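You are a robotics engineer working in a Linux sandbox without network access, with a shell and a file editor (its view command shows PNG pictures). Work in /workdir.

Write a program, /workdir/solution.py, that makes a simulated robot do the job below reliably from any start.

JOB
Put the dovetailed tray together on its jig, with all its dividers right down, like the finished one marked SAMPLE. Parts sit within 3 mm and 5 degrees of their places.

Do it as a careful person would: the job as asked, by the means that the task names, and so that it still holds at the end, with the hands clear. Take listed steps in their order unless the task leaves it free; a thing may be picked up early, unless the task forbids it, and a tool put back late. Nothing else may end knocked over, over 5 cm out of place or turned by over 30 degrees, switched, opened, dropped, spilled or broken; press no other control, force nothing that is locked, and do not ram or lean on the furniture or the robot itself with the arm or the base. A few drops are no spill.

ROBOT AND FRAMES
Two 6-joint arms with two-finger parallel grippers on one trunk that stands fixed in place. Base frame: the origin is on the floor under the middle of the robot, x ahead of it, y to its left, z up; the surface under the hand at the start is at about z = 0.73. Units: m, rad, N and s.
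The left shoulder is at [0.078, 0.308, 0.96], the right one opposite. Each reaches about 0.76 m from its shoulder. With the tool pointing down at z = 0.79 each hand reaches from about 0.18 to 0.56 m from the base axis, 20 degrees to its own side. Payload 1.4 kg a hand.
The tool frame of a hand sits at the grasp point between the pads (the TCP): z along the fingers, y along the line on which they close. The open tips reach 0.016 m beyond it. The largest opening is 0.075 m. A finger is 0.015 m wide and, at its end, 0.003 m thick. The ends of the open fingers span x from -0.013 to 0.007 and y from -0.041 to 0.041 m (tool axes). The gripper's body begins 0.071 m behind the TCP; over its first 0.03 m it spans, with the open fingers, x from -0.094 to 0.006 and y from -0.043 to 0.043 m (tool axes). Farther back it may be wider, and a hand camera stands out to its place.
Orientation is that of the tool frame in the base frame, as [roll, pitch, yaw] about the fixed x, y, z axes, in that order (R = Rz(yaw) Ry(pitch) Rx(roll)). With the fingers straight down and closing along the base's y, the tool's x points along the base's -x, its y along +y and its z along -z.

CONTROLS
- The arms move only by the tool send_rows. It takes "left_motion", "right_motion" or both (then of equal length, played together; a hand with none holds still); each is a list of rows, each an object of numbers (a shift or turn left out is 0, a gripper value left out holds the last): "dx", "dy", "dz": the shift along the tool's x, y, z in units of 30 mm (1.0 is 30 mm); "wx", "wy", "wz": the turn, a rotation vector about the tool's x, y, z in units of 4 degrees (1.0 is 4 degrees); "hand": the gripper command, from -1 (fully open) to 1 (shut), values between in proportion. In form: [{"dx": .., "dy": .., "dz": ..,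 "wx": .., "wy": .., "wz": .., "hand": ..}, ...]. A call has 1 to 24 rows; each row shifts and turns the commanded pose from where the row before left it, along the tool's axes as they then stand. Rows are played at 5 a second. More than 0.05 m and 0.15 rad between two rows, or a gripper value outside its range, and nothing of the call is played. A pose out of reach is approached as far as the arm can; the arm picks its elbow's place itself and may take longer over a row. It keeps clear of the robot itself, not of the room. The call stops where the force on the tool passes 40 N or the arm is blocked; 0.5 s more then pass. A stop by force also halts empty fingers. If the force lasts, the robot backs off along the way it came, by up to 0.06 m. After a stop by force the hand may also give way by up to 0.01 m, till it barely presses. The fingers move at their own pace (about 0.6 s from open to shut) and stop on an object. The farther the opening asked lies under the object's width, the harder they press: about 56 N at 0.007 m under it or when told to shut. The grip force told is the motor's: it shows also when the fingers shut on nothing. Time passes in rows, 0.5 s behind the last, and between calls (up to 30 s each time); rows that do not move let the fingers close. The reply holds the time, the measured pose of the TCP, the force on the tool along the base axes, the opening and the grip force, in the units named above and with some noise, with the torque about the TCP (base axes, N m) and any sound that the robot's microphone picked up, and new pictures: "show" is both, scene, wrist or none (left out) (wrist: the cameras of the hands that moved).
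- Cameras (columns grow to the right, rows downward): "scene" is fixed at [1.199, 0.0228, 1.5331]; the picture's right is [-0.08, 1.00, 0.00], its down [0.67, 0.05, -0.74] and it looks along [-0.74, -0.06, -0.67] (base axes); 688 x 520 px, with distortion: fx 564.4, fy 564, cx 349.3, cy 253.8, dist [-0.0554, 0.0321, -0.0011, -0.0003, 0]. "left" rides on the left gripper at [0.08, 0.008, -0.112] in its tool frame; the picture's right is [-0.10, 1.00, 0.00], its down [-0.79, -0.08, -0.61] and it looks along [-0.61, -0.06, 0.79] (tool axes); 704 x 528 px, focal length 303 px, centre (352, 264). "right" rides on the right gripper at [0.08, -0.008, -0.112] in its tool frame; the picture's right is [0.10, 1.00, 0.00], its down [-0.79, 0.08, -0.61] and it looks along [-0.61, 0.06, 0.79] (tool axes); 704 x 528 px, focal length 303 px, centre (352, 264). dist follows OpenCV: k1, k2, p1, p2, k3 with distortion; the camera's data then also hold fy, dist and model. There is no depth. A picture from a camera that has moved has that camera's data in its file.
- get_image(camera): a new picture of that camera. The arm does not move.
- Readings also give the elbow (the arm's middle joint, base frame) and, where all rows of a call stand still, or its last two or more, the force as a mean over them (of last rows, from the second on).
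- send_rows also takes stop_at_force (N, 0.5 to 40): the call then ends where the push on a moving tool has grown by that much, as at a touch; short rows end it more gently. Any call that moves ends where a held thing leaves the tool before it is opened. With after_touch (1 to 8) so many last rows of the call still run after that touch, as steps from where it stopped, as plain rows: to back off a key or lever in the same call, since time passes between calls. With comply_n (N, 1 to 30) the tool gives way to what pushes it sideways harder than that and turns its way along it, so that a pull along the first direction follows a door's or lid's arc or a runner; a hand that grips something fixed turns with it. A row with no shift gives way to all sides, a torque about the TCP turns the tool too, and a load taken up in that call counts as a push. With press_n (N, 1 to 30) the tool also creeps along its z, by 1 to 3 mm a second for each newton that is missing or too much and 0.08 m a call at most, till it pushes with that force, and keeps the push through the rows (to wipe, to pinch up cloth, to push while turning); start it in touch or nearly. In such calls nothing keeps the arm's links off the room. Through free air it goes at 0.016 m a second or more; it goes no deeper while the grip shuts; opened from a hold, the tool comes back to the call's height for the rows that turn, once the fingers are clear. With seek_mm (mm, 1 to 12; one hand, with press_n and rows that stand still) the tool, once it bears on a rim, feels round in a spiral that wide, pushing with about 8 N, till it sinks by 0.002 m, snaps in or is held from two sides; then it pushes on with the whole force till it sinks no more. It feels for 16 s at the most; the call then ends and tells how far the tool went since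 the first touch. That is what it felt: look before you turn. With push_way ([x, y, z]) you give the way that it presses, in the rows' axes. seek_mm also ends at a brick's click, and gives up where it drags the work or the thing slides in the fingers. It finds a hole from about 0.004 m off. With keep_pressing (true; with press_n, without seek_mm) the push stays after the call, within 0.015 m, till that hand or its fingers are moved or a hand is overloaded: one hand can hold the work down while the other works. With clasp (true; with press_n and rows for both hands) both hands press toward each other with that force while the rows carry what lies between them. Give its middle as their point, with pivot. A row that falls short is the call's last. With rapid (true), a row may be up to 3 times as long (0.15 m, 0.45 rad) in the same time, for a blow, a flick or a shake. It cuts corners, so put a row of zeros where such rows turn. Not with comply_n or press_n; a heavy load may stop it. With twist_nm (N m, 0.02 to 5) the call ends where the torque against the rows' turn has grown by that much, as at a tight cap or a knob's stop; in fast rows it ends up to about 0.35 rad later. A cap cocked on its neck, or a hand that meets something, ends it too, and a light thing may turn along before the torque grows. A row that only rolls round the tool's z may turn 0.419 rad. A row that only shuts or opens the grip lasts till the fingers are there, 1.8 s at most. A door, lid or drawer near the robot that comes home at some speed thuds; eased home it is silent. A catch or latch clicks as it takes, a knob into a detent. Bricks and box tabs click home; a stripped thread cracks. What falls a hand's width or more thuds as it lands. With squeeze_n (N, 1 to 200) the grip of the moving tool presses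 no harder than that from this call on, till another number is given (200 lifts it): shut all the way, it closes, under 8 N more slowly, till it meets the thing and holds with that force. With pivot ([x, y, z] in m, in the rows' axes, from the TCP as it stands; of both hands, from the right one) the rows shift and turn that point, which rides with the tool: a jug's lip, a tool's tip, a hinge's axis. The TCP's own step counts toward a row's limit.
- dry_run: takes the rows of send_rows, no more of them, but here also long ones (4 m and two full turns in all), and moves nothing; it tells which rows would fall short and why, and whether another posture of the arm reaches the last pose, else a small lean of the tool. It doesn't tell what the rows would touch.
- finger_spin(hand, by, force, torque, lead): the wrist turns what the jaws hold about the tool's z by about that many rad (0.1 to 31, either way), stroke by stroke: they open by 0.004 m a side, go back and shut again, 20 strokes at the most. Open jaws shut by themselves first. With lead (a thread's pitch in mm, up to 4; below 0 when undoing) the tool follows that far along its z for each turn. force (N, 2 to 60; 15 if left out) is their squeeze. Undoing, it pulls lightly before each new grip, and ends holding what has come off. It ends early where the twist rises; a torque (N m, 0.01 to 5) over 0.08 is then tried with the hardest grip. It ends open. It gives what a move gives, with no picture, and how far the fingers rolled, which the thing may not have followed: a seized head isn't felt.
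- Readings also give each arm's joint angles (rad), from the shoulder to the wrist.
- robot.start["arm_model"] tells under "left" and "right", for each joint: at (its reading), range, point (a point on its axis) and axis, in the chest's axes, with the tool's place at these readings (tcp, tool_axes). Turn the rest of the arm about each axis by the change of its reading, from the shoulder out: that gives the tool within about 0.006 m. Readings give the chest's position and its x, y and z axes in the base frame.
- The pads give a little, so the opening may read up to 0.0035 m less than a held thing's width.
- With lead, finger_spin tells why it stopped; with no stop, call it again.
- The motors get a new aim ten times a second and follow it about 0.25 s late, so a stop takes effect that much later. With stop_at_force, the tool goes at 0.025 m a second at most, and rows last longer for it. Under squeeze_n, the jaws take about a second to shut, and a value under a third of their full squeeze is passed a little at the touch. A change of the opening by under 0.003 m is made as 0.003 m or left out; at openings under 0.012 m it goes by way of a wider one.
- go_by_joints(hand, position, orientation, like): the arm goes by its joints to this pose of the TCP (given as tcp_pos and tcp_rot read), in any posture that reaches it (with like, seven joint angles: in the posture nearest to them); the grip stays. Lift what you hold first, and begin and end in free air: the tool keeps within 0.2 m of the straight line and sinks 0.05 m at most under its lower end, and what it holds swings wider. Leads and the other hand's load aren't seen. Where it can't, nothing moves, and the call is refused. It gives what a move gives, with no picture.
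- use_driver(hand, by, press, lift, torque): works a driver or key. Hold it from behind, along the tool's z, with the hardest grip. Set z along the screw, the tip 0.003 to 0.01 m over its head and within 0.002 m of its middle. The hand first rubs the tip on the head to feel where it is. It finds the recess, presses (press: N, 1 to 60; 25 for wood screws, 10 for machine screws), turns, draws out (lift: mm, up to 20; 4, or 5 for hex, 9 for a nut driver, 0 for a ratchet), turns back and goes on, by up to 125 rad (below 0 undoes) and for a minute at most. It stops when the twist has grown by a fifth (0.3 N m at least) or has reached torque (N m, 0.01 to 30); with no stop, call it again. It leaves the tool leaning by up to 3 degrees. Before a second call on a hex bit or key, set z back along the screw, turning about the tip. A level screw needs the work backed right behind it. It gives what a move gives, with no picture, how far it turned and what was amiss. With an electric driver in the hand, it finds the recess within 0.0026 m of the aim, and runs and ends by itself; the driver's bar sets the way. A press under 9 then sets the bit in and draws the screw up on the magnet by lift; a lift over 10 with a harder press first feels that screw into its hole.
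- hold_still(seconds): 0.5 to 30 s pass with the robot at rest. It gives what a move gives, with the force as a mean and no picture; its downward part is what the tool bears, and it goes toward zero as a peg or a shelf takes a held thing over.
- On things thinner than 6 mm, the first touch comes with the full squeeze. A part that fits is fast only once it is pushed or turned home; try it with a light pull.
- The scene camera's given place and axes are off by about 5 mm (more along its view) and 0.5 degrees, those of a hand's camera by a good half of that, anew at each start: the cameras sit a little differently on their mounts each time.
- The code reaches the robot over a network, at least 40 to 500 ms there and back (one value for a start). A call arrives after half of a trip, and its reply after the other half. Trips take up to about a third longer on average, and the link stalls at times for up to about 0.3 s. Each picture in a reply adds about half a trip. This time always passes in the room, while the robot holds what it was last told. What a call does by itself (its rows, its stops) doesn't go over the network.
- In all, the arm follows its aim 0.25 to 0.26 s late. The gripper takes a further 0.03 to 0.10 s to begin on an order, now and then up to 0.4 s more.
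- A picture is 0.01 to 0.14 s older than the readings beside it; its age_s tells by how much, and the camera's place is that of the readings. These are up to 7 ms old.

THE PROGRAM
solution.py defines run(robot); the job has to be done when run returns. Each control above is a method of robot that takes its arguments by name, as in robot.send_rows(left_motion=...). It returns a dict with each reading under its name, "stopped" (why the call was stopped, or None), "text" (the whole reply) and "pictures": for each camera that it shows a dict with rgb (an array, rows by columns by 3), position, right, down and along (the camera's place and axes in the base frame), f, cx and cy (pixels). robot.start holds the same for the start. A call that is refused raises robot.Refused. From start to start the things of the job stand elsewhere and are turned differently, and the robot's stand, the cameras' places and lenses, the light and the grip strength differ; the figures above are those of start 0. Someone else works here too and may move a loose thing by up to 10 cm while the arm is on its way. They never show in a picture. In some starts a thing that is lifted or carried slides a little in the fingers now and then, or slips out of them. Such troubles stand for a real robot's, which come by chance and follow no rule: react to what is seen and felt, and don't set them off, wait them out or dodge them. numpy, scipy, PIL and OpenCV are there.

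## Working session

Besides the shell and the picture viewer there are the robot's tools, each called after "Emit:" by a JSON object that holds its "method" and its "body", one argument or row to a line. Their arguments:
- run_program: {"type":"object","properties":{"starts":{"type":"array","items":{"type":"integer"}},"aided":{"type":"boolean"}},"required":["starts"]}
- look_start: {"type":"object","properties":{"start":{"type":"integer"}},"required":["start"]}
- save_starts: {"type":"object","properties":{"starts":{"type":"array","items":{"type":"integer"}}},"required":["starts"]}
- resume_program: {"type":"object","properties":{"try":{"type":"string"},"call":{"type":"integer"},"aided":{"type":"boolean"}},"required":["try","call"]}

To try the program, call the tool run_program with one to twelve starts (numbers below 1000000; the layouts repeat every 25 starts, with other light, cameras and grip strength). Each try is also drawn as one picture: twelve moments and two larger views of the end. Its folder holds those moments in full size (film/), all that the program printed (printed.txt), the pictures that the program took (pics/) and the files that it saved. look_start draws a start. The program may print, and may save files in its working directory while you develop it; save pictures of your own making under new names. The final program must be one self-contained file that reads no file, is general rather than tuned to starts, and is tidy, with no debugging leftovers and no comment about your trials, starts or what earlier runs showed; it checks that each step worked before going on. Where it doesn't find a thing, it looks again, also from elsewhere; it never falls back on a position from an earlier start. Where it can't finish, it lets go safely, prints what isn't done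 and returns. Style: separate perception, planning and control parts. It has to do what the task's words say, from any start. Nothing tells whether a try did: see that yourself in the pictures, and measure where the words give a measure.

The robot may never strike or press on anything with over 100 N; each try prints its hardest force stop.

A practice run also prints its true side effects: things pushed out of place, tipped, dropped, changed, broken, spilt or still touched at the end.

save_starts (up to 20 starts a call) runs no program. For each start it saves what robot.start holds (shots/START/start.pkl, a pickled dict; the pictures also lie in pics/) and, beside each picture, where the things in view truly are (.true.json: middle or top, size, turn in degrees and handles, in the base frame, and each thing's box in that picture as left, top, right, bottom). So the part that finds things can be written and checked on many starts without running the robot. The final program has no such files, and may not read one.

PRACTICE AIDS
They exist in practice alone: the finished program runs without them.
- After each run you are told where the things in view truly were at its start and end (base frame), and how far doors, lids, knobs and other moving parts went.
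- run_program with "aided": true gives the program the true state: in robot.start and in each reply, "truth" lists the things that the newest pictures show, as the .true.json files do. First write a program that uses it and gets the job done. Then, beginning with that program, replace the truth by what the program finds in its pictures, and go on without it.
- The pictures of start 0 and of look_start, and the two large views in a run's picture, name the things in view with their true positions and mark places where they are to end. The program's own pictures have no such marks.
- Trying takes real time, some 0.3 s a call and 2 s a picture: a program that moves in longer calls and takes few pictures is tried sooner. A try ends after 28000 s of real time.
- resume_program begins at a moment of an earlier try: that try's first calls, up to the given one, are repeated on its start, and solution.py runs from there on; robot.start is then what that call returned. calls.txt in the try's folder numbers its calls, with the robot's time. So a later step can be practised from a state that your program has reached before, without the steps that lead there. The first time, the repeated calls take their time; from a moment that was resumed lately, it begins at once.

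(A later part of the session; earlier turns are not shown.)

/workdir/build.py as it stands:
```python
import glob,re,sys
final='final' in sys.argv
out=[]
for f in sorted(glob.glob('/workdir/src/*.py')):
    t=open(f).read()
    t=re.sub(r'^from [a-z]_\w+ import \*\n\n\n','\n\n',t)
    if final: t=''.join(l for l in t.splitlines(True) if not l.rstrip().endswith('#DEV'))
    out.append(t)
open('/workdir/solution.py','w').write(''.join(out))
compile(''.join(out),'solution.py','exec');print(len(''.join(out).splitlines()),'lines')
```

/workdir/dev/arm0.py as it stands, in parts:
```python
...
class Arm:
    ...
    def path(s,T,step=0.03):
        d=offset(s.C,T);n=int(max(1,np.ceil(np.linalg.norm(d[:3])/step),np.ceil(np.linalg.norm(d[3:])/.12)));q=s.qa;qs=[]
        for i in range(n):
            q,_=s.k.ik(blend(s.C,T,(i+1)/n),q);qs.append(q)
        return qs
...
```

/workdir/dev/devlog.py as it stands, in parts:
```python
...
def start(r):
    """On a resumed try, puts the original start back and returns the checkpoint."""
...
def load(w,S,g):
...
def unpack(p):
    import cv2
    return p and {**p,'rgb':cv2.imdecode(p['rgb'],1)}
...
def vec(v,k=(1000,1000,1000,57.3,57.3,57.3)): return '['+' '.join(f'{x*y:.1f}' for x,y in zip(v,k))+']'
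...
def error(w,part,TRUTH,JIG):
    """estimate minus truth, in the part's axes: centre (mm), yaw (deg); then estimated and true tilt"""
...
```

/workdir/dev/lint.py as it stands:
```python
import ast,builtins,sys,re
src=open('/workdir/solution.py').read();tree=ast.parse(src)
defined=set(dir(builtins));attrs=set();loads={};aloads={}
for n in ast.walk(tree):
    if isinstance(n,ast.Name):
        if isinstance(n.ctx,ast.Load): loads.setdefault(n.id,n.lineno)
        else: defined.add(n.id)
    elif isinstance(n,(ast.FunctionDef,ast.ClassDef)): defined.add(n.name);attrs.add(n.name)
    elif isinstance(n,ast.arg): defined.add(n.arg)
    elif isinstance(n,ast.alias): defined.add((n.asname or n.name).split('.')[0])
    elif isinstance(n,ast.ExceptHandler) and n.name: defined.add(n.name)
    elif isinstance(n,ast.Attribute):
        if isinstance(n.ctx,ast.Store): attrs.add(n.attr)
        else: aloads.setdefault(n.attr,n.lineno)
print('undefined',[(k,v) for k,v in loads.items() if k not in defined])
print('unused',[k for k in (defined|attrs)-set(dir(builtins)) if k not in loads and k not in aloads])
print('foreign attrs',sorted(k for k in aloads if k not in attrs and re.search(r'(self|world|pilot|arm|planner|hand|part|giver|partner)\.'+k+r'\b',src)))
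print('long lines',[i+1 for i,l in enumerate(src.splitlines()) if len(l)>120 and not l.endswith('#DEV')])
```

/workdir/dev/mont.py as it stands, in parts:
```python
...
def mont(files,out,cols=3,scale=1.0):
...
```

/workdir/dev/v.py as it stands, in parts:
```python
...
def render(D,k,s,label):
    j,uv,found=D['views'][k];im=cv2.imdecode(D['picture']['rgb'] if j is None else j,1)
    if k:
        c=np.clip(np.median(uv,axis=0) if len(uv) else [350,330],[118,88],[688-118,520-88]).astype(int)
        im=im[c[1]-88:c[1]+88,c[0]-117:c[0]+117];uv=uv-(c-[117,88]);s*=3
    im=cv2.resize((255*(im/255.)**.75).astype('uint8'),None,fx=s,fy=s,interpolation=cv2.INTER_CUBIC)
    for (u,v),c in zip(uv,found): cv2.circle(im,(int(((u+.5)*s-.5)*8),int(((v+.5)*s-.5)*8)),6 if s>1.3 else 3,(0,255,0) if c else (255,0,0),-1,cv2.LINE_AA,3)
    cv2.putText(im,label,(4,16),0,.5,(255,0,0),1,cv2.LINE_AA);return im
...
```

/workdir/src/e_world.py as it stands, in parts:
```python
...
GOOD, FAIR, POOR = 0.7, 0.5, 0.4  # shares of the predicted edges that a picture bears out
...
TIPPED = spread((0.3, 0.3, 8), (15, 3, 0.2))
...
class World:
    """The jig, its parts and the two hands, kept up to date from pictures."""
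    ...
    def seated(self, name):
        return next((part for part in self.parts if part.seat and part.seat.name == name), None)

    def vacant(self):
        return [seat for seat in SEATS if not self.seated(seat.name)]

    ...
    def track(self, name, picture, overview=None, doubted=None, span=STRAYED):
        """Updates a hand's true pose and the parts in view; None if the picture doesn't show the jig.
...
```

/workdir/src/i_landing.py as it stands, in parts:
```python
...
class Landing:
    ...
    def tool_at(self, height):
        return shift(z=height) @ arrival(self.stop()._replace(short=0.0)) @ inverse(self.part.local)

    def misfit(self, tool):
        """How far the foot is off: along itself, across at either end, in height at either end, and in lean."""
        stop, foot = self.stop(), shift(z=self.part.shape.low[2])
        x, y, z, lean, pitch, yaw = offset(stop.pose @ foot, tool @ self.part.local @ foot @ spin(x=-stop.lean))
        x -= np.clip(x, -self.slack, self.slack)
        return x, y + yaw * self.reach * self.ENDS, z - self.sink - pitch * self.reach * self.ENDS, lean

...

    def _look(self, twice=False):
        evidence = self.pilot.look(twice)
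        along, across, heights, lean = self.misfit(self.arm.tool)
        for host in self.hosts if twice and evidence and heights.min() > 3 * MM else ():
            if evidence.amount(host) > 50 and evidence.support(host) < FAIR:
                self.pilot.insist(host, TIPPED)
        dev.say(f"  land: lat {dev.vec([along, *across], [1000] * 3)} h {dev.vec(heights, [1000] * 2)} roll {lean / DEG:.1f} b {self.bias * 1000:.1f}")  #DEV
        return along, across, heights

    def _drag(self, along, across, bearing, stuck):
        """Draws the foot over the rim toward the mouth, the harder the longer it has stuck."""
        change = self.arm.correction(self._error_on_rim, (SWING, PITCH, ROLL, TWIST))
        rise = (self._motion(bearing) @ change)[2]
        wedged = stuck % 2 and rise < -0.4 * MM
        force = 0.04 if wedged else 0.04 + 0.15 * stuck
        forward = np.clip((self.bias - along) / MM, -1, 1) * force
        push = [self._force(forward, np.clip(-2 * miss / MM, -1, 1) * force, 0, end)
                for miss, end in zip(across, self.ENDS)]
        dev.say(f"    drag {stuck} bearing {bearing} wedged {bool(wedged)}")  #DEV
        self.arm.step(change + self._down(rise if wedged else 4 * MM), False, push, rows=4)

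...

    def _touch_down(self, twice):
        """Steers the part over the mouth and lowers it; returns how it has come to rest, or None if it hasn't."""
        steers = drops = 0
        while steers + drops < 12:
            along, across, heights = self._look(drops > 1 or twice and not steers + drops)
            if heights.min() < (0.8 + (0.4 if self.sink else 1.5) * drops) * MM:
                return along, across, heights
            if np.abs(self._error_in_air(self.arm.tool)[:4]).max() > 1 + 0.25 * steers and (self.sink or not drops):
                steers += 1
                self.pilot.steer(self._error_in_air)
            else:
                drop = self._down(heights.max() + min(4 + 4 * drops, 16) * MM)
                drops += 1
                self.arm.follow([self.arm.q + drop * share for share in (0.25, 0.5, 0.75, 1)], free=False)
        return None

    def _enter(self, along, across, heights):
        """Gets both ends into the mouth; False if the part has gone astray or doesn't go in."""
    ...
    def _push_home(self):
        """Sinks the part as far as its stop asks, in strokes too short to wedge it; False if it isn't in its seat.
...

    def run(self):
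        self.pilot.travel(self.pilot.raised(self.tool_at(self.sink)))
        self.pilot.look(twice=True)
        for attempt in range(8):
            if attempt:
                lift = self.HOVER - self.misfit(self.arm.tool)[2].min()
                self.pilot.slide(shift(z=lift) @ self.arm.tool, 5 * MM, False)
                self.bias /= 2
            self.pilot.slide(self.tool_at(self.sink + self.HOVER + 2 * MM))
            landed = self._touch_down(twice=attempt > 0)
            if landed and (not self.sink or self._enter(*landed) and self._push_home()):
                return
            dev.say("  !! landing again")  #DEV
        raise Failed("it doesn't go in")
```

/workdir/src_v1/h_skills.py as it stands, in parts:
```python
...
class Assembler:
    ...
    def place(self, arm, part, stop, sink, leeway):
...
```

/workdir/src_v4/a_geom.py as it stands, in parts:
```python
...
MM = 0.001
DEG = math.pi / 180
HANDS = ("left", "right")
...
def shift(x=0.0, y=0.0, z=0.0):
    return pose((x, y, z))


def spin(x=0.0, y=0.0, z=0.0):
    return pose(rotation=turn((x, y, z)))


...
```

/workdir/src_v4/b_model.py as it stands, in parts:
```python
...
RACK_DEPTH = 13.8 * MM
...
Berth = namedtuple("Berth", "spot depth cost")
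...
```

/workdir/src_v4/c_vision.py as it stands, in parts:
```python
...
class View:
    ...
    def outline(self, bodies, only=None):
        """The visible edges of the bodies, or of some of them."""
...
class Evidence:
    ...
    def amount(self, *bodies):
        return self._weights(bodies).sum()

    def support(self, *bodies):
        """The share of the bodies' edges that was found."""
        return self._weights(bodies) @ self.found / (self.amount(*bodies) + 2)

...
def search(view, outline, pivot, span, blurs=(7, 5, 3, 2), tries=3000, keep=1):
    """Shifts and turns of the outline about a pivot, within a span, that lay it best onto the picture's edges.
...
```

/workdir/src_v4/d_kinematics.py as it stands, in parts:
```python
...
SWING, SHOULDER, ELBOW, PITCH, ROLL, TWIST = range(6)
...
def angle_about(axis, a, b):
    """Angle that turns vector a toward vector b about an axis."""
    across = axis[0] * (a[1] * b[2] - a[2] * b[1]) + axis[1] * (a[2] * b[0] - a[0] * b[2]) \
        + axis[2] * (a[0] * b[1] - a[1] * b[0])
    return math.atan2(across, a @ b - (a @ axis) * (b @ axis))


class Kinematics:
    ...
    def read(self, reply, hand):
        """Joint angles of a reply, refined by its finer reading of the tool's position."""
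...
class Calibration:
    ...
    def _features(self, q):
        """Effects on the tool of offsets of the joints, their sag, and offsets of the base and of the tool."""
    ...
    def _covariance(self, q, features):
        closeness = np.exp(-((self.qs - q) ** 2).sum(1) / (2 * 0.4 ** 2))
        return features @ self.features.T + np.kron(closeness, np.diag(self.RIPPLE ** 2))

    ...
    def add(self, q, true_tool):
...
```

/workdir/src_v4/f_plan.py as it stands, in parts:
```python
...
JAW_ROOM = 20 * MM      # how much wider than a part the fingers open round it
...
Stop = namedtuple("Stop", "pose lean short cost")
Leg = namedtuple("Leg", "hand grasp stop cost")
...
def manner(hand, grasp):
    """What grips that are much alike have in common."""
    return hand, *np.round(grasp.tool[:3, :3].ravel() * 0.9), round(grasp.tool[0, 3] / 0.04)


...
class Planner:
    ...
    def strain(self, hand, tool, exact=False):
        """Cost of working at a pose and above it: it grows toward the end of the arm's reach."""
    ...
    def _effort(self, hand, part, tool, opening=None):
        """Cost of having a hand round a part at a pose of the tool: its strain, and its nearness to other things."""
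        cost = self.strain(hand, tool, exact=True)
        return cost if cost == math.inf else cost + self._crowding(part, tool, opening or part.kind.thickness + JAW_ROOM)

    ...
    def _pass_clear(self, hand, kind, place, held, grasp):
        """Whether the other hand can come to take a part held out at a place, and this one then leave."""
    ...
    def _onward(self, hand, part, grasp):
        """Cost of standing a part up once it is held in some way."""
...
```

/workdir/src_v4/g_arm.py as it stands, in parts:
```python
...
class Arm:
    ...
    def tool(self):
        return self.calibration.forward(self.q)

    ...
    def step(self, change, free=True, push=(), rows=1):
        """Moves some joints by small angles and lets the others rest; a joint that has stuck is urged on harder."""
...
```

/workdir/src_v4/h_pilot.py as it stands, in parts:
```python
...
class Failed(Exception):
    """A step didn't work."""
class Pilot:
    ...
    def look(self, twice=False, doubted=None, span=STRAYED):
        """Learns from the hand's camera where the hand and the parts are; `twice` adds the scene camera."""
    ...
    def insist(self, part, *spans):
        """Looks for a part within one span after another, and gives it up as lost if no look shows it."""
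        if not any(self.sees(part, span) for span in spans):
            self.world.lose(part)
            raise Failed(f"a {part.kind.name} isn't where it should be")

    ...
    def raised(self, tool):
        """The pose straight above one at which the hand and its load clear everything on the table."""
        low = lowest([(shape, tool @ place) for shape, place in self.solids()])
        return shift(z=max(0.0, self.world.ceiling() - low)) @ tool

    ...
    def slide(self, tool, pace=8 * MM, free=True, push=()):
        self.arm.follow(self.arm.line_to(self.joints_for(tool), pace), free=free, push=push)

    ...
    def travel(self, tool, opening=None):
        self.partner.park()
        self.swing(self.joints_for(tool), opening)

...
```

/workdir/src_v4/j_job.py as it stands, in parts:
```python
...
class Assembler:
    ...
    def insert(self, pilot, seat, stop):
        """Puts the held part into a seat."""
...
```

```bash
cd /workdir && cat > dev/h4.py <<'EOF'
"""h4.py RUN a b: replays held looks a..b, carrying the in-hand estimate along"""
import sys,pickle,glob,numpy as np
sys.path.insert(0,'/workdir/dev');sys.path.insert(0,'/workdir')
import devlog as dev,solution as S,v,mont
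run=glob.glob('/workdir/runs/'+sys.argv[1])[0];st=pickle.load(open(run+'/start.pkl','rb'));carry=None;w=S.World(st);dev.ON='print';ims=[]
for n in range(int(sys.argv[2]),int(sys.argv[3])+1):
    D=pickle.load(open(f'{run}/dbg/{n:03d}.pkl','rb'))
    dev.load(w,D['state'],vars(S));p=w.hands[D['name']].held
    if not p or D['doubted'] is not None: carry=None;continue
    if carry: p.local,p.rest,p.play=carry
    ev=w.track(D['name'],dev.unpack(D['picture']),dev.unpack(D['overview']))
    carry=p.local,p.rest,p.play
    print(n,bool(D['overview']),f'{ev.support(p):.2f}/{ev.amount(p):.0f}',dev.vec(dev.error(w,p,D['truth'],D['jig']),[1]*6))
    if str(n) in sys.argv[4:]: ims+=[v.render(dev.LAST,k,1.2,str(n)) for k in range(len(dev.LAST['views']))]
if ims: mont.mont(ims,'/workdir/pics/a.png',2)
EOF
cd dev; python h4.py 021_start414 15 21; python h4.py 021_start401 110 117; python h4.py 021_start409 74 80;python h4.py 020_start205 16 26; python h4.py 021_start414 48 56 53
```

```text
    hold 115.8/0.79 other 122.4/0.85 [0.0 0.0 0.0 0.0 -0.0 -0.0]
  !! moved [0.4 -0.2 -0.0 -0.2 -0.1 -0.1]
17 True 0.86/219 [-0.2 0.5 0.5 0.1 0.3 0.0]
    hold 71.6/0.78 other 74.9/0.81 [0.6 0.0 0.2 0.0 -0.7 0.0]
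  !! moved [0.7 0.2 0.1 -0.0 -0.9 0.2]
18 True 0.79/166 [0.4 0.1 0.4 -0.1 10.3 10.0]
19 False 0.74/99 [1.2 0.1 3.9 0.3 9.1 9.0]
20 False 0.80/115 [1.0 0.1 3.9 0.3 9.4 9.0]
21 False 0.80/97 [1.1 0.2 4.2 0.3 9.1 9.0]
    hold 68.2/0.81 other 66.6/0.79 [-0.0 -0.1 1.0 0.1 -0.5 -0.1]
113 True 0.80/131 [0.5 0.1 0.3 0.1 0.8 1.0]
    hold 59.0/0.78 other 59.5/0.78 [-0.2 -0.1 0.6 0.0 -0.1 -0.0]
114 True 0.78/121 [-0.5 -0.3 -0.6 0.3 0.8 1.0]
115 False 0.65/68 [-0.4 -0.5 4.1 -0.1 0.1 0.0]
116 False 0.65/70 [0.2 -0.6 4.2 -0.1 0.4 1.0]
117 False 0.65/75 [0.3 -0.0 3.4 -0.1 0.7 1.0]
    hold 78.2/0.77 other 79.3/0.78 [-0.0 0.0 0.0 -0.0 -0.0 0.0]
77 True 0.78/161 [0.4 0.2 0.5 -0.1 0.6 0.0]
    hold 29.8/0.60 other 35.2/0.67 [2.9 -0.0 -0.1 0.1 -0.6 0.1]
  !! moved [2.8 0.1 -0.2 0.1 -0.9 0.1]
78 True 0.69/93 [2.5 1.2 2.2 0.2 0.8 3.0]
79 False 0.63/66 [2.8 1.0 3.3 0.0 1.3 3.0]
80 False 0.64/66 [2.7 0.8 2.6 0.1 1.6 2.0]
    hold 100.8/0.75 other 101.6/0.82 [-0.1 -0.1 -0.0 -0.3 0.1 0.0]
  !! moved [-0.1 0.0 -0.3 -0.0 0.2 -0.3]
18 True 0.83/193 [-0.4 -0.1 0.3 -0.1 0.5 1.0]
    hold 76.2/0.77 other 83.0/0.82 [0.7 -0.1 0.3 -0.1 -0.9 0.0]
  !! moved [0.9 -0.0 0.3 0.1 -1.1 -0.1]
19 True 0.88/148 [0.6 -0.5 -0.5 0.1 2.5 2.0]
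20 False 0.78/50 [1.2 0.4 2.6 -0.4 3.4 3.0]
21 False 0.77/95 [0.4 0.4 3.1 0.5 4.3 4.0]
22 False 0.82/93 [0.3 -0.3 2.2 0.3 3.6 3.0]
23 False 0.85/87 [0.7 -0.2 3.0 0.4 3.6 3.0]
24 False 0.86/87 [0.7 -0.2 3.0 0.4 3.6 3.0]
    hold 48.0/0.70 other 46.3/0.76 [-0.9 -0.0 -2.1 0.1 0.9 -0.0]
  !! moved [-0.8 -0.1 -2.8 -0.1 0.8 -0.3]
25 True 0.72/90 [0.0 0.4 0.7 0.2 3.0 3.0]
    hold 44.1/0.74 other 44.5/0.74 [0.0 0.0 -0.0 0.0 -0.0 -0.0]
26 True 0.73/96 [0.0 0.4 0.7 0.2 3.0 3.0]
    hold 89.4/0.88 other 92.7/0.89 [0.0 0.0 0.0 0.0 0.0 -0.0]
51 True 0.89/152 [-0.2 0.3 -0.5 -0.2 0.4 0.0]
    hold 76.7/0.87 other 76.9/0.87 [-0.1 0.0 -0.1 0.0 0.0 0.0]
52 True 0.87/132 [0.6 0.2 -0.0 -0.3 0.8 1.0]
53 False 0.36/120 [1.1 -0.3 4.4 -0.3 0.2 1.0]
54 False 0.34/118 [0.8 0.0 4.9 -0.6 0.3 0.0]
55 False 0.33/118 [0.9 0.1 4.7 -0.6 0.4 0.0]
56 False 0.35/118 [0.8 0.1 4.7 -0.6 0.5 0.0]
```

```bash
cd /workdir && python - <<'EOF'
p='src/i_landing.py';t=open(p).read()
a=t.index('    def _look(');b=t.index('    def _drag(')
t=t[:a]+'''    def _look(self, twice=False):
        self.pilot.look(twice)
        along, across, heights, lean = self.misfit(self.arm.tool)  #DEV
        dev.say(f"  land: lat {dev.vec([along, *across], [1000] * 3)} h {dev.vec(heights, [1000] * 2)} roll {lean / DEG:.1f} b {self.bias * 1000:.1f}")  #DEV
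        return self.misfit(self.arm.tool)[:3]

'''+t[b:]
t=t.replace('def _touch_down(self, twice):','def _touch_down(self):').replace('self._look(drops > 1 or twice and not steers + drops)','self._look(twice=drops > 1 or not steers + drops)')
a=t.index('    def run(self):')
t=t[:a]+'''    def _lift_off(self):
        """Raises the part after a miss, and makes sure that its hosts still stand."""
        lift = self.HOVER - self.misfit(self.arm.tool)[2].min()
        self.pilot.slide(shift(z=lift) @ self.arm.tool, 5 * MM, False)
        self.bias /= 2
        evidence = self.pilot.look(twice=True)
        for host in self.hosts if evidence else ():
            if evidence.amount(host) > 50 and evidence.support(host) < FAIR:
                self.pilot.insist(host, TIPPED)

    def run(self):
        self.pilot.travel(self.pilot.raised(self.tool_at(self.sink)))
        self.pilot.look(twice=True)
        for _ in range(8):
            self.pilot.slide(self.tool_at(self.sink + self.HOVER + 2 * MM))
            landed = self._touch_down()
            if landed and (not self.sink or self._enter(*landed) and self._push_home()):
                return
            dev.say("  !! landing again")  #DEV
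            self._lift_off()
        raise Failed("it doesn't go in")
'''
open(p,'w').write(t)
EOF
python build.py; python dev/lint.py; cat dev/s1.py; cat dev/d3.py
```

```text
2336 lines
undefined []
unused ['_']
foreign attrs ['COARSE', 'ENDS', 'HOVER', 'NOISE', 'PRIOR', 'RIPPLE', 'T']
long lines [317, 434, 555, 689, 730, 763, 823, 826, 979, 1111, 1277, 1371, 1375, 1397, 1399]
from d2 import *
dev.ON=False
def gd(k,g):
    kind='edge' if abs(g.away[1])>.5 else 'top' if g.away[2]>.5 else 'foot' if g.away[2]<-.5 else 'end'
    return f"{kind} x={g.tool[0,3]*1000:.0f} tilt={np.degrees(np.arccos(min(1,-g.away@g.tool[:3,2]))):.0f} open={g.opening*1000:.0f}"
st=pickle.load(open('/workdir/runs/019_start304/start.pkl','rb'))
def case(name,c,n,idx,x,y,z,yaw,roll):
    w=S.World(st);w.jig.local=shift(*c,0.75);P=Planner(w,{h:Calibration(Kinematics(st,h)) for h in HANDS})
    for seat in SEATS[:n]:
        p=next(p for i,p in enumerate(w.parts) if p.kind is seat.kind and not p.seat and i!=idx);p.expect(w.bottom,IN_SEAT,seat.spot);p.local=seat.spot;p.seat=seat
    p=w.parts[idx];k=p.kind;p.local=spot(x,y,z,yaw)@spin(x=roll*DEG)@shift(z=-k.height/2);p.expect(w.bottom,UNSURE)
    gap=clearance([(p.shape,p.world)],w.resting(but=p));t=time.time();leg=P.rescue(p)
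    print(f'{name:34s}',c,f'gap {gap*1000:.1f} {time.time()-t:.0f}s',f"{leg.hand} {gd(k,leg.grasp)} cost {leg.cost:.1f}" if leg else 'NONE',flush=True)
C=[('far side out, flat on board',0,0,118,0,7,90,90),('far side out, leaning on bottom',0,0,101,0,13,90,75),('far side in',0,0,42,0,19,90,-90),
('near side out',1,0,-110,0,8,90,-75),('near side out table',1,0,-135,0,-13,90,-90),('side beside far side',1,0,36,0,19,90,-90),
('end flat between sides',2,2,0,-60,19,90,90),('end beyond far side',2,2,125,-60,7,90,90),('end between tray and rack',2,2,0,-140,20,0,30),
('long flat diag in tray',4,4,0,0,15,72,90),('long between tray and rack',4,4,20,160,3,0,90),('long beside far side',4,4,110,30,3,90,90),('long against board',4,4,-124,60,-17,90,90),
('short between tray and rack',6,6,0,-146,20,0,10),('short far',6,6,120,-200,3,90,90),('short near rack',6,6,-75,-200,3,90,90),('short on rails',6,6,0,-320,27,0,90),('short in channel',6,6,0,0,32,90,20)]
for c in [[(0.53,0.005),(0.48,0.055)][int(sys.argv[1])]]:
    for a in C: case(a[0],c,*a[1:])
from d2 import *
import os
def gd(k,g):
    kind='edge' if abs(g.away[1])>.5 else 'top' if g.away[2]>.5 else 'foot' if g.away[2]<-.5 else 'end'
    return f"{kind} x={g.tool[0,3]*1000:.0f} tilt={np.degrees(np.arccos(min(1,-g.away@g.tool[:3,2]))):.0f} open={g.opening*1000:.0f} c={g.cost:.1f}"
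for f in sorted(glob.glob('/workdir/runs/017*/drop_*.pkl'))[int(sys.argv[1])::int(sys.argv[2])]:
    if not os.path.exists(f.replace('drop_','found_')): continue
    D,w,part,views=load(f);part.put(pickle.load(open(f.replace('drop_','found_'),'rb')));k=part.kind
    st=pickle.load(open(f.rsplit('/',1)[0]+'/start.pkl','rb'));P=Planner(w,{h:Calibration(Kinematics(st,h)) for h in HANDS})
    t=time.time();leg=P.rescue(part);s=f"{f[-20:]} {k.name} tilt {np.degrees(np.arccos(part.world[2,2])):.0f} {time.time()-t:.0f}s "
    if not leg: print(s,'NONE');continue
    s+=f"{leg.hand} {gd(k,leg.grasp)} cost {leg.cost:.1f}"
    while not P.refuges(leg.hand,part,leg.grasp.tool):
        leg=P.hand_over(leg.hand,part,leg.grasp) or P.hand_over(leg.hand,part,leg.grasp,True)
        s+=f" -> {leg.hand} {gd(k,leg.grasp)} ypr {Rotation.from_matrix(leg.stop.pose[:3,:3]).as_euler('ZYX',True).round()} {leg.cost:.1f}"
    print(s,flush=True)
```

```bash
cd /workdir && awk 'length>120 && !/#DEV$/ {print FILENAME":"FNR": "$0}' src/*.py
```

```text
src/b_model.py:206:     found = [Berth(slot @ spin(z=flip), RACK_DEPTH, 0.0) for fits, slot in SLOTS if fits is kind for flip in (0, math.pi)]
src/c_vision.py:84:         keep = np.flatnonzero((place[:, 2] > 0.03) & (ranks % every == 0) & (stretch * place[:, 2] > 0.1 * self.focal[0])
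src/c_vision.py:205:             weight.append(np.clip(np.linalg.norm(outline.contrast, axis=1) / 60, 0.25, 1) * np.where(outline.clean, 1, 0.4))
src/c_vision.py:339:         jitter = rng.normal(size=(len(steps), 24, 6)) * 0.6 * blur * np.r_[2, 2, 1, 1 / half[2], 1 / half[0], 1 / half[0]]
src/d_kinematics.py:35:         self.wrist = self.points[TWIST] + self.axes[TWIST] * (self.axes[TWIST] @ (self.points[ROLL] - self.points[TWIST]))
src/d_kinematics.py:68:         q[ROLL] = angle_about(roll, twist, level * math.sqrt(max(0, 1 - (pointing @ pitch) ** 2)) + pitch * (pointing @ pitch))
src/d_kinematics.py:128:         self.samples = [s for s in self.samples if np.abs(s[0] - q).max() > 0.06][-50:] + [(q, self._features(q), error)]
src/d_kinematics.py:131:         matrix = np.vstack([self._covariance(*s[:2]) for s in self.samples]) + np.diag(np.tile(self.NOISE ** 2, len(self.qs)))
src/e_world.py:140:         if part.seat or not part.parent or self.seated(seat.name) or not part.kind is seat.kind is self.vacant()[0].kind:
src/e_world.py:272:         """Looks in several views for a lost part, however it lies; the wider and the less strictly, the more failures."""
src/f_plan.py:113:         return cost if cost == math.inf else cost + self._crowding(part, tool, opening or part.kind.thickness + JAW_ROOM)
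src/f_plan.py:207:                     leg = Leg(taker, grasp, Stop(place, 0.0, 0.0, 0.0), cost + grasp.cost + self.mishaps[manner(taker, grasp)])
src/f_plan.py:211:             if leg.cost < 8 and id(leg.grasp) not in tried and self._pass_clear(hand, kind, leg.stop.pose, held, leg.grasp):
src/f_plan.py:233:             if manner(leg.hand, leg.grasp) not in tried and self.strain(leg.hand, place @ leg.grasp.tool, exact=True) < math.inf:
src/f_plan.py:235:                 cost = leg.cost + 1.5 * self.mishaps[manner(leg.hand, leg.grasp)] + self._onward(leg.hand, part, leg.grasp)
```

```bash
cd /workdir && cat > dev/ed.py <<'EOF'
def sub(name,*pairs):
    import glob
    p,=glob.glob(f'/workdir/src/{name}_*.py');t=open(p).read()
    for a,b in zip(pairs[::2],pairs[1::2]):
        assert t.count(a)==1,(t.count(a),a)
        t=t.replace(a,b)
    open(p,'w').write(t)
EOF
cd dev && python - <<'EOF'
from ed import sub
sub('a','''Control steers the soft arms by what the hand cameras see and checks every step.
''','''Control steers the soft arms by what the hand cameras see and checks every step.
After a step that fails, the parts are all looked for, and any that has fallen is picked up and stood up again.
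''')
sub('b','''    found = [Berth(slot @ spin(z=flip), RACK_DEPTH, 0.0) for fits, slot in SLOTS if fits is kind for flip in (0, math.pi)]
''','''    found = [Berth(slot @ spin(z=flip), RACK_DEPTH, 0.0)
             for fits, slot in SLOTS if fits is kind for flip in (0, math.pi)]
''')
sub('c','''        keep = np.flatnonzero((place[:, 2] > 0.03) & (ranks % every == 0) & (stretch * place[:, 2] > 0.1 * self.focal[0])
                              & ((pixels > 5) & (pixels < self.size - 6)).all(1))
''','''        in_view = (place[:, 2] > 0.03) & ((pixels > 5) & (pixels < self.size - 6)).all(1)
        end_on = stretch * place[:, 2] <= 0.1 * self.focal[0]
        keep = np.flatnonzero(in_view & ~end_on & (ranks % every == 0))
''','''            weight.append(np.clip(np.linalg.norm(outline.contrast, axis=1) / 60, 0.25, 1) * np.where(outline.clean, 1, 0.4))
''','''            contrast = np.linalg.norm(outline.contrast, axis=1)
            weight.append(np.clip(contrast / 60, 0.25, 1) * np.where(outline.clean, 1, 0.4))
''','''    rng, half = np.random.default_rng(0), half.astype(np.float32)
''','''    rng, half = np.random.default_rng(0), half.astype(np.float32)
    turn_per_length = 1 / half[[2, 0, 0]]
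''','''(apart * np.r_[1, 1, 1, 1 / half[2], 1 / half[0], 1 / half[0]]))''','''(apart * np.r_[1, 1, 1, turn_per_length]))''',
'''np.r_[2, 2, 1, 1 / half[2], 1 / half[0], 1 / half[0]]''','''np.r_[2, 2, 1, turn_per_length]''')
sub('d','''        self.wrist = self.points[TWIST] + self.axes[TWIST] * (self.axes[TWIST] @ (self.points[ROLL] - self.points[TWIST]))
''','''        twist = self.axes[TWIST]
        self.wrist = self.points[TWIST] + twist * (twist @ (self.points[ROLL] - self.points[TWIST]))
''','''        q[ROLL] = angle_about(roll, twist, level * math.sqrt(max(0, 1 - (pointing @ pitch) ** 2)) + pitch * (pointing @ pitch))
''','''        sideways = pointing @ pitch
        q[ROLL] = angle_about(roll, twist, level * math.sqrt(max(0, 1 - sideways ** 2)) + pitch * sideways)
''','''        self.samples = [s for s in self.samples if np.abs(s[0] - q).max() > 0.06][-50:] + [(q, self._features(q), error)]
        self.qs = np.array([s[0] for s in self.samples])
        self.features = np.vstack([s[1] for s in self.samples])
        matrix = np.vstack([self._covariance(*s[:2]) for s in self.samples]) + np.diag(np.tile(self.NOISE ** 2, len(self.qs)))
        self.weights = np.linalg.solve(matrix, np.concatenate([s[2] for s in self.samples]))
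''','''        elsewhere = [sample for sample in self.samples if np.abs(sample[0] - q).max() > 0.06]
        self.samples = elsewhere[-50:] + [(q, self._features(q), error)]
        qs, features, errors = zip(*self.samples)
        self.qs, self.features = np.array(qs), np.vstack(features)
        matrix = np.vstack(list(map(self._covariance, qs, features))) + np.diag(np.tile(self.NOISE ** 2, len(qs)))
        self.weights = np.linalg.solve(matrix, np.concatenate(errors))
''')
sub('e','''        if part.seat or not part.parent or self.seated(seat.name) or not part.kind is seat.kind is self.vacant()[0].kind:
            return False
''','''        due = not self.seated(seat.name) and seat.kind is self.vacant()[0].kind
        if not due or part.kind is not seat.kind or part.seat or not part.parent:
            return False
''','''"""Looks in several views for a lost part, however it lies; the wider and the less strictly, the more failures."""''','''"""Looks in several views for a lost part, however it lies; each failure widens the search."""''')
sub('f','''    def _effort(self, hand, part, tool, opening=None):''','''    def _effort(self, hand, part, tool):''',
'''opening or part.kind.thickness + JAW_ROOM)''','''part.kind.thickness + JAW_ROOM)''',
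'''def grasps(kind):''','''def slant(tool):
    """Cost of a tool's pointing other than straight down."""
    return 2 * (1 + tool[2, 2]) ** 2


def grasps(kind):''',
'''self.strain(hand, tool) + 2 * (1 + tool[2, 2]) ** 2 if''','''self.strain(hand, tool) + slant(tool) if''',
'''                    leg = Leg(taker, grasp, Stop(place, 0.0, 0.0, 0.0), cost + grasp.cost + self.mishaps[manner(taker, grasp)])
                    legs.append(leg._replace(cost=leg.cost + self.strain(taker, other) + 2 * (1 + other[2, 2]) ** 2))
''','''                    taking = grasp.cost + self.mishaps[manner(taker, grasp)] + self.strain(taker, other) + slant(other)
                    legs.append(Leg(taker, grasp, Stop(place), cost + taking))
''','''            if leg.cost < 8 and id(leg.grasp) not in tried and self._pass_clear(hand, kind, leg.stop.pose, held, leg.grasp):
''','''            promising = leg.cost < 8 and id(leg.grasp) not in tried
            if promising and self._pass_clear(hand, kind, leg.stop.pose, held, leg.grasp):
''','''                cost = grasp.cost + 2 * (1 + tool[2, 2]) ** 2
                costs = [cost + self.strain(hand, tool) for hand in HANDS]
''','''                costs = [grasp.cost + slant(tool) + self.strain(hand, tool) for hand in HANDS]
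''','''            if manner(leg.hand, leg.grasp) not in tried and self.strain(leg.hand, place @ leg.grasp.tool, exact=True) < math.inf:
                tried.add(manner(leg.hand, leg.grasp))
                cost = leg.cost + 1.5 * self.mishaps[manner(leg.hand, leg.grasp)] + self._onward(leg.hand, part, leg.grasp)
''','''            way = manner(leg.hand, leg.grasp)
            if way not in tried and self.strain(leg.hand, place @ leg.grasp.tool, exact=True) < math.inf:
                tried.add(way)
                cost = leg.cost + 1.5 * self.mishaps[way] + self._onward(leg.hand, part, leg.grasp)
''','''Stop = namedtuple("Stop", "pose lean short cost")''','''Stop = namedtuple("Stop", "pose lean short cost", defaults=(0.0, 0.0, 0.0))''',
'''[Stop(place, 0.0, 0.0, berth.cost)]''','''[Stop(place, cost=berth.cost)]''')
sub('j','''Stop(place, 0.0, 0.0, 0.0)''','''Stop(place)''')
EOF
cd ..; python build.py; python dev/lint.py; rm -rf dev/modes
```

```text
2351 lines
undefined []
unused ['_']
foreign attrs ['COARSE', 'ENDS', 'HOVER', 'NOISE', 'PRIOR', 'RIPPLE', 'T']
long lines []
```

Emit:
{"method": "run_program", "body": {
  "starts": [500,502,503,504,505,508,511,514,516,521,523,524],
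  "aided": true
}}

```text
start 500: the program ran to its end; ended at 689 s after 471 calls; force stops 0; side effects: none; picture: runs/022_start500/film.png
truly, at the start (base frame, m): tray side middle [0.56, 0.245, 0.78], turned 0.0 degrees; tray side middle [0.56, 0.195, 0.78], turned 0.0 degrees; tray end middle [0.53, -0.411, 0.784], turned -90.0 degrees; tray end middle [0.53, -0.456, 0.784], turned -90.0 degrees; long divider middle [0.56, 0.149, 0.78], turned 0.0 degrees; long divider middle [0.56, 0.105, 0.78], turned 0.0 degrees; short divider middle [0.53, -0.263, 0.78], turned 0.0 degrees; short divider middle [0.53, -0.299, 0.78], turned 0.0 degrees; short divider middle [0.53, -0.335, 0.78], turned 0.0 degrees; short divider middle [0.53, -0.371, 0.78], turned 0.0 degrees
truly, at the end (base frame, m): tray side middle [0.458, -0.094, 0.782], turned -90.0 degrees; tray side middle [0.6, -0.095, 0.782], turned 90.0 degrees; tray end middle [0.529, -0.199, 0.786], turned 90.0 degrees; tray end middle [0.529, 0.009, 0.786], turned -90.0 degrees; long divider middle [0.508, -0.095, 0.782], turned -90.0 degrees; long divider middle [0.551, -0.095, 0.782], turned 90.0 degrees; short divider middle [0.529, -0.035, 0.782], turned 0.0 degrees; short divider middle [0.529, -0.075, 0.782], turned 0.0 degrees; short divider middle [0.53, -0.115, 0.782], turned 0.0 degrees; short divider middle [0.529, -0.155, 0.782], turned 0.0 degrees; tray bottom middle [0.53, -0.095, 0.756], turned -90.0 degrees; dovetail jig board middle [0.56, -0.095, 0.752], turned -90.0 degrees
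The tray is assembled.

start 502: the program ran to its end; ended at 723 s after 457 calls; force stops 0; side effects: none; picture: runs/022_start502/film.png
truly, at the start (base frame, m): tray side middle [0.56, 0.345, 0.78], turned 0.0 degrees; tray side middle [0.56, 0.295, 0.78], turned 0.0 degrees; tray end middle [0.53, -0.311, 0.784], turned -90.0 degrees; tray end middle [0.53, -0.356, 0.784], turned -90.0 degrees; long divider middle [0.56, 0.249, 0.78], turned 0.0 degrees; long divider middle [0.56, 0.205, 0.78], turned 0.0 degrees; short divider middle [0.53, -0.163, 0.78], turned 0.0 degrees; short divider middle [0.53, -0.199, 0.78], turned 0.0 degrees; short divider middle [0.53, -0.235, 0.78], turned 0.0 degrees; short divider middle [0.53, -0.271, 0.78], turned 0.0 degrees
truly, at the end (base frame, m): tray side middle [0.458, 0.005, 0.782], turned -90.0 degrees; tray side middle [0.601, 0.004, 0.782], turned 90.0 degrees; tray end middle [0.529, -0.099, 0.786], turned 90.0 degrees; tray end middle [0.529, 0.108, 0.786], turned -90.0 degrees; long divider middle [0.508, 0.005, 0.782], turned -90.0 degrees; long divider middle [0.551, 0.004, 0.782], turned -90.0 degrees; short divider middle [0.53, 0.025, 0.782], turned 0.0 degrees; short divider middle [0.53, 0.065, 0.782], turned 0.0 degrees; short divider middle [0.53, -0.015, 0.782], turned 0.0 degrees; short divider middle [0.529, -0.055, 0.782], turned 0.0 degrees
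Trouble: stopped in row 6 (left hand): the held thing left the tool; the commanded pose is now the measured one
The tray is assembled.

start 503: the program ran to its end; ended at 611 s after 430 calls; force stops 0; side effects: none; picture: runs/022_start503/film.png
truly, at the start (base frame, m): tray side middle [0.51, 0.345, 0.78], turned 0.0 degrees; tray side middle [0.51, 0.295, 0.78], turned 0.0 degrees; tray end middle [0.48, -0.311, 0.784], turned -90.0 degrees; tray end middle [0.48, -0.356, 0.784], turned -90.0 degrees; long divider middle [0.51, 0.249, 0.78], turned 0.0 degrees; long divider middle [0.51, 0.205, 0.78], turned 0.0 degrees; short divider middle [0.48, -0.163, 0.78], turned 0.0 degrees; short divider middle [0.48, -0.199, 0.78], turned 0.0 degrees; short divider middle [0.48, -0.235, 0.78], turned 0.0 degrees; short divider middle [0.48, -0.271, 0.78], turned 0.0 degrees
truly, at the end (base frame, m): tray side middle [0.408, 0.005, 0.782], turned -90.0 degrees; tray side middle [0.55, 0.004, 0.782], turned 90.0 degrees; tray end middle [0.479, -0.099, 0.786], turned 90.0 degrees; tray end middle [0.479, 0.109, 0.786], turned -90.0 degrees; long divider middle [0.458, 0.005, 0.782], turned -90.0 degrees; long divider middle [0.501, 0.005, 0.782], turned -90.0 degrees; short divider middle [0.479, 0.065, 0.782], turned 0.0 degrees; short divider middle [0.479, 0.025, 0.782], turned 0.0 degrees; short divider middle [0.479, -0.015, 0.782], turned 0.0 degrees; short divider middle [0.479, -0.055, 0.782], turned 0.0 degrees
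The tray is assembled.

start 504: the program ran to its end; ended at 613 s after 437 calls; force stops 0; side effects: none; picture: runs/022_start504/film.png
truly, at the start (base frame, m): tray side middle [0.56, 0.295, 0.78], turned 0.0 degrees; tray side middle [0.56, 0.245, 0.78], turned 0.0 degrees; tray end middle [0.53, -0.361, 0.784], turned -90.0 degrees; tray end middle [0.53, -0.406, 0.784], turned -90.0 degrees; long divider middle [0.56, 0.199, 0.78], turned 0.0 degrees; long divider middle [0.56, 0.155, 0.78], turned 0.0 degrees; short divider middle [0.53, -0.213, 0.78], turned 0.0 degrees; short divider middle [0.53, -0.249, 0.78], turned 0.0 degrees; short divider middle [0.53, -0.285, 0.78], turned 0.0 degrees; short divider middle [0.53, -0.321, 0.78], turned 0.0 degrees
truly, at the end (base frame, m): tray side middle [0.459, -0.045, 0.782], turned -90.0 degrees; tray side middle [0.602, -0.045, 0.782], turned 90.0 degrees; tray end middle [0.53, -0.149, 0.786], turned 90.0 degrees; tray end middle [0.53, 0.059, 0.786], turned -90.0 degrees; long divider middle [0.509, -0.045, 0.782], turned -90.0 degrees; long divider middle [0.552, -0.045, 0.782], turned -90.0 degrees; short divider middle [0.53, 0.015, 0.782], turned 0.0 degrees; short divider middle [0.53, -0.025, 0.782], turned 0.0 degrees; short divider middle [0.531, -0.065, 0.782], turned 0.0 degrees; short divider middle [0.53, -0.105, 0.782], turned 0.0 degrees
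The tray is assembled.

start 505: the program ran to its end; ended at 594 s after 429 calls; force stops 0; side effects: none; picture: runs/022_start505/film.png
truly, at the start (base frame, m): tray side middle [0.51, 0.395, 0.78], turned 0.0 degrees; tray side middle [0.51, 0.345, 0.78], turned 0.0 degrees; tray end middle [0.48, -0.261, 0.784], turned -90.0 degrees; tray end middle [0.48, -0.306, 0.784], turned -90.0 degrees; long divider middle [0.51, 0.299, 0.78], turned 0.0 degrees; long divider middle [0.51, 0.255, 0.78], turned 0.0 degrees; short divider middle [0.48, -0.113, 0.78], turned 0.0 degrees; short divider middle [0.48, -0.149, 0.78], turned 0.0 degrees; short divider middle [0.48, -0.185, 0.78], turned 0.0 degrees; short divider middle [0.48, -0.221, 0.78], turned 0.0 degrees
truly, at the end (base frame, m): tray side middle [0.408, 0.055, 0.782], turned -90.0 degrees; tray side middle [0.551, 0.055, 0.782], turned 90.0 degrees; tray end middle [0.479, -0.049, 0.786], turned 90.0 degrees; tray end middle [0.479, 0.159, 0.786], turned -90.0 degrees; long divider middle [0.458, 0.055, 0.782], turned -90.0 degrees; long divider middle [0.501, 0.055, 0.782], turned -90.0 degrees; short divider middle [0.479, 0.075, 0.782], turned 0.0 degrees; short divider middle [0.479, 0.035, 0.782], turned 0.0 degrees; short divider middle [0.479, 0.115, 0.782], turned 0.0 degrees; short divider middle [0.479, -0.005, 0.782], turned 0.0 degrees; tray bottom middle [0.479, 0.055, 0.756], turned -90.0 degrees
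The tray is assembled.

start 508: the program ran to its end; ended at 852 s after 524 calls; force stops 0; side effects: none; picture: runs/022_start508/film.png
truly, at the start (base frame, m): tray side middle [0.56, 0.295, 0.78], turned 0.0 degrees; tray side middle [0.56, 0.245, 0.78], turned 0.0 degrees; tray end middle [0.53, -0.361, 0.784], turned -90.0 degrees; tray end middle [0.53, -0.406, 0.784], turned -90.0 degrees; long divider middle [0.56, 0.199, 0.78], turned 0.0 degrees; long divider middle [0.56, 0.155, 0.78], turned 0.0 degrees; short divider middle [0.53, -0.213, 0.78], turned 0.0 degrees; short divider middle [0.53, -0.249, 0.78], turned 0.0 degrees; short divider middle [0.53, -0.285, 0.78], turned 0.0 degrees; short divider middle [0.53, -0.321, 0.78], turned 0.0 degrees
truly, at the end (base frame, m): tray side middle [0.601, -0.046, 0.782], turned 90.0 degrees; tray side middle [0.458, -0.046, 0.782], turned -90.0 degrees; tray end middle [0.53, -0.15, 0.786], turned 90.0 degrees; tray end middle [0.529, 0.058, 0.786], turned -90.0 degrees; long divider middle [0.508, -0.046, 0.782], turned -90.0 degrees; long divider middle [0.551, -0.046, 0.782], turned -90.0 degrees; short divider middle [0.53, 0.014, 0.782], turned 0.0 degrees; short divider middle [0.53, -0.026, 0.782], turned 0.0 degrees; short divider middle [0.53, -0.066, 0.782], turned 0.0 degrees; short divider middle [0.53, -0.106, 0.782], turned 0.0 degrees
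Trouble: stopped in row 7 (right hand): the held thing left the tool; the commanded pose is now the measured one
Trouble: stopped in row 9 (right hand): the held thing left the tool; the commanded pose is now the measured one
The tray is assembled.

start 511: the program ran to its end; ended at 663 s after 476 calls; force stops 0; side effects: none; picture: runs/022_start511/film.png
truly, at the start (base frame, m): tray side middle [0.51, 0.395, 0.78], turned 0.0 degrees; tray side middle [0.51, 0.345, 0.78], turned 0.0 degrees; tray end middle [0.48, -0.261, 0.784], turned -90.0 degrees; tray end middle [0.48, -0.306, 0.784], turned -90.0 degrees; long divider middle [0.51, 0.299, 0.78], turned 0.0 degrees; long divider middle [0.51, 0.255, 0.78], turned 0.0 degrees; short divider middle [0.48, -0.113, 0.78], turned 0.0 degrees; short divider middle [0.48, -0.149, 0.78], turned 0.0 degrees; short divider middle [0.48, -0.185, 0.78], turned 0.0 degrees; short divider middle [0.48, -0.221, 0.78], turned 0.0 degrees
truly, at the end (base frame, m): tray side middle [0.408, 0.055, 0.782], turned -90.0 degrees; tray side middle [0.551, 0.055, 0.782], turned 90.0 degrees; tray end middle [0.48, -0.049, 0.786], turned 90.0 degrees; tray end middle [0.479, 0.159, 0.786], turned -90.0 degrees; long divider middle [0.458, 0.055, 0.782], turned -90.0 degrees; long divider middle [0.501, 0.055, 0.782], turned -90.0 degrees; short divider middle [0.479, 0.075, 0.782], turned 0.0 degrees; short divider middle [0.479, 0.035, 0.782], turned 0.0 degrees; short divider middle [0.48, -0.005, 0.782], turned 0.0 degrees; short divider middle [0.48, 0.115, 0.782], turned 0.0 degrees; tray bottom middle [0.48, 0.055, 0.756], turned -90.0 degrees; dovetail jig board middle [0.51, 0.055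, 0.752], turned -90.0 degrees
The tray is assembled.

start 514: the program ran to its end; ended at 643 s after 510 calls; force stops 0; side effects: none; picture: runs/022_start514/film.png
truly, at the start (base frame, m): tray side middle [0.56, 0.445, 0.78], turned 0.0 degrees; tray side middle [0.56, 0.395, 0.78], turned 0.0 degrees; tray end middle [0.53, -0.211, 0.784], turned -90.0 degrees; tray end middle [0.53, -0.256, 0.784], turned -90.0 degrees; long divider middle [0.56, 0.349, 0.78], turned 0.0 degrees; long divider middle [0.56, 0.305, 0.78], turned 0.0 degrees; short divider middle [0.53, -0.063, 0.78], turned 0.0 degrees; short divider middle [0.53, -0.099, 0.78], turned 0.0 degrees; short divider middle [0.53, -0.135, 0.78], turned 0.0 degrees; short divider middle [0.53, -0.171, 0.78], turned 0.0 degrees
truly, at the end (base frame, m): tray side middle [0.458, 0.105, 0.782], turned -90.0 degrees; tray side middle [0.601, 0.105, 0.782], turned 90.0 degrees; tray end middle [0.529, 0.001, 0.786], turned 90.0 degrees; tray end middle [0.529, 0.209, 0.786], turned -90.0 degrees; long divider middle [0.508, 0.105, 0.782], turned -90.0 degrees; long divider middle [0.551, 0.105, 0.782], turned -90.0 degrees; short divider middle [0.529, 0.165, 0.782], turned 0.0 degrees; short divider middle [0.529, 0.125, 0.782], turned 0.0 degrees; short divider middle [0.529, 0.085, 0.782], turned 0.0 degrees; short divider middle [0.529, 0.045, 0.782], turned 0.0 degrees; tray bottom middle [0.53, 0.105, 0.756], turned -90.0 degrees; dovetail jig board middle [0.56, 0.105, 0.752], turned -90.0 degrees
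The tray is assembled.

start 516: the program ran to its end; ended at 729 s after 446 calls; force stops 0; side effects: none; picture: runs/022_start516/film.png
truly, at the start (base frame, m): tray side middle [0.56, 0.345, 0.78], turned 0.0 degrees; tray side middle [0.56, 0.295, 0.78], turned 0.0 degrees; tray end middle [0.53, -0.311, 0.784], turned -90.0 degrees; tray end middle [0.53, -0.356, 0.784], turned -90.0 degrees; long divider middle [0.56, 0.249, 0.78], turned 0.0 degrees; long divider middle [0.56, 0.205, 0.78], turned 0.0 degrees; short divider middle [0.53, -0.163, 0.78], turned 0.0 degrees; short divider middle [0.53, -0.199, 0.78], turned 0.0 degrees; short divider middle [0.53, -0.235, 0.78], turned 0.0 degrees; short divider middle [0.53, -0.271, 0.78], turned 0.0 degrees
truly, at the end (base frame, m): tray side middle [0.458, 0.005, 0.782], turned -90.0 degrees; tray side middle [0.601, 0.005, 0.782], turned 90.0 degrees; tray end middle [0.529, -0.099, 0.786], turned 90.0 degrees; tray end middle [0.529, 0.109, 0.786], turned -90.0 degrees; long divider middle [0.508, 0.005, 0.782], turned -90.0 degrees; long divider middle [0.551, 0.005, 0.782], turned -90.0 degrees; short divider middle [0.53, 0.025, 0.782], turned 0.0 degrees; short divider middle [0.529, 0.065, 0.782], turned 0.0 degrees; short divider middle [0.53, -0.015, 0.782], turned 0.0 degrees; short divider middle [0.529, -0.055, 0.782], turned 0.0 degrees
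The tray is assembled.

start 521: the program ran to its end; ended at 584 s after 456 calls; force stops 0; side effects: none; picture: runs/022_start521/film.png
truly, at the start (base frame, m): tray side middle [0.56, 0.395, 0.78], turned 0.0 degrees; tray side middle [0.56, 0.345, 0.78], turned 0.0 degrees; tray end middle [0.53, -0.261, 0.784], turned -90.0 degrees; tray end middle [0.53, -0.306, 0.784], turned -90.0 degrees; long divider middle [0.56, 0.299, 0.78], turned 0.0 degrees; long divider middle [0.56, 0.255, 0.78], turned 0.0 degrees; short divider middle [0.53, -0.113, 0.78], turned 0.0 degrees; short divider middle [0.53, -0.149, 0.78], turned 0.0 degrees; short divider middle [0.53, -0.185, 0.78], turned 0.0 degrees; short divider middle [0.53, -0.221, 0.78], turned 0.0 degrees
truly, at the end (base frame, m): tray side middle [0.459, 0.054, 0.782], turned -90.0 degrees; tray side middle [0.601, 0.055, 0.782], turned 90.0 degrees; tray end middle [0.53, -0.049, 0.786], turned 90.0 degrees; tray end middle [0.529, 0.159, 0.786], turned -90.0 degrees; long divider middle [0.508, 0.054, 0.782], turned -90.0 degrees; long divider middle [0.551, 0.055, 0.782], turned -90.0 degrees; short divider middle [0.529, 0.034, 0.782], turned 0.0 degrees; short divider middle [0.53, -0.005, 0.782], turned 0.0 degrees; short divider middle [0.529, 0.074, 0.782], turned 0.0 degrees; short divider middle [0.53, 0.115, 0.782], turned 0.0 degrees
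The tray is assembled.

start 523: the program ran to its end; ended at 608 s after 429 calls; force stops 0; side effects: none; picture: runs/022_start523/film.png
truly, at the start (base frame, m): tray side middle [0.56, 0.245, 0.78], turned 0.0 degrees; tray side middle [0.56, 0.195, 0.78], turned 0.0 degrees; tray end middle [0.53, -0.411, 0.784], turned -90.0 degrees; tray end middle [0.53, -0.456, 0.784], turned -90.0 degrees; long divider middle [0.56, 0.149, 0.78], turned 0.0 degrees; long divider middle [0.56, 0.105, 0.78], turned 0.0 degrees; short divider middle [0.53, -0.263, 0.78], turned 0.0 degrees; short divider middle [0.53, -0.299, 0.78], turned 0.0 degrees; short divider middle [0.53, -0.335, 0.78], turned 0.0 degrees; short divider middle [0.53, -0.371, 0.78], turned 0.0 degrees
truly, at the end (base frame, m): tray side middle [0.458, -0.095, 0.782], turned -90.0 degrees; tray side middle [0.601, -0.095, 0.782], turned 90.0 degrees; tray end middle [0.529, -0.199, 0.786], turned 90.0 degrees; tray end middle [0.529, 0.009, 0.786], turned -90.0 degrees; long divider middle [0.508, -0.095, 0.782], turned -90.0 degrees; long divider middle [0.551, -0.095, 0.782], turned 90.0 degrees; short divider middle [0.53, -0.035, 0.782], turned 0.0 degrees; short divider middle [0.529, -0.075, 0.782], turned 0.0 degrees; short divider middle [0.529, -0.115, 0.782], turned 0.0 degrees; short divider middle [0.529, -0.155, 0.782], turned 0.0 degrees; tray bottom middle [0.529, -0.095, 0.756], turned -90.0 degrees; dovetail jig board middle [0.56, -0.095, 0.752], turned -90.0 degrees
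The tray is assembled.

start 524: the program ran to its end; ended at 751 s after 445 calls; force stops 0; side effects: none; picture: runs/022_start524/film.png
truly, at the start (base frame, m): tray side middle [0.51, 0.345, 0.78], turned 0.0 degrees; tray side middle [0.51, 0.295, 0.78], turned 0.0 degrees; tray end middle [0.48, -0.311, 0.784], turned -90.0 degrees; tray end middle [0.48, -0.356, 0.784], turned -90.0 degrees; long divider middle [0.51, 0.249, 0.78], turned 0.0 degrees; long divider middle [0.51, 0.205, 0.78], turned 0.0 degrees; short divider middle [0.48, -0.163, 0.78], turned 0.0 degrees; short divider middle [0.48, -0.199, 0.78], turned 0.0 degrees; short divider middle [0.48, -0.235, 0.78], turned 0.0 degrees; short divider middle [0.48, -0.271, 0.78], turned 0.0 degrees
truly, at the end (base frame, m): tray side middle [0.408, 0.004, 0.782], turned -90.0 degrees; tray side middle [0.551, 0.004, 0.782], turned 90.0 degrees; tray end middle [0.48, -0.1, 0.786], turned 90.0 degrees; tray end middle [0.48, 0.109, 0.786], turned -90.0 degrees; long divider middle [0.458, 0.004, 0.782], turned -90.0 degrees; long divider middle [0.501, 0.004, 0.782], turned -90.0 degrees; short divider middle [0.48, 0.064, 0.782], turned 0.0 degrees; short divider middle [0.48, 0.025, 0.782], turned 0.0 degrees; short divider middle [0.48, -0.016, 0.782], turned 0.0 degrees; short divider middle [0.479, -0.056, 0.782], turned 0.0 degrees
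The tray is assembled.
```

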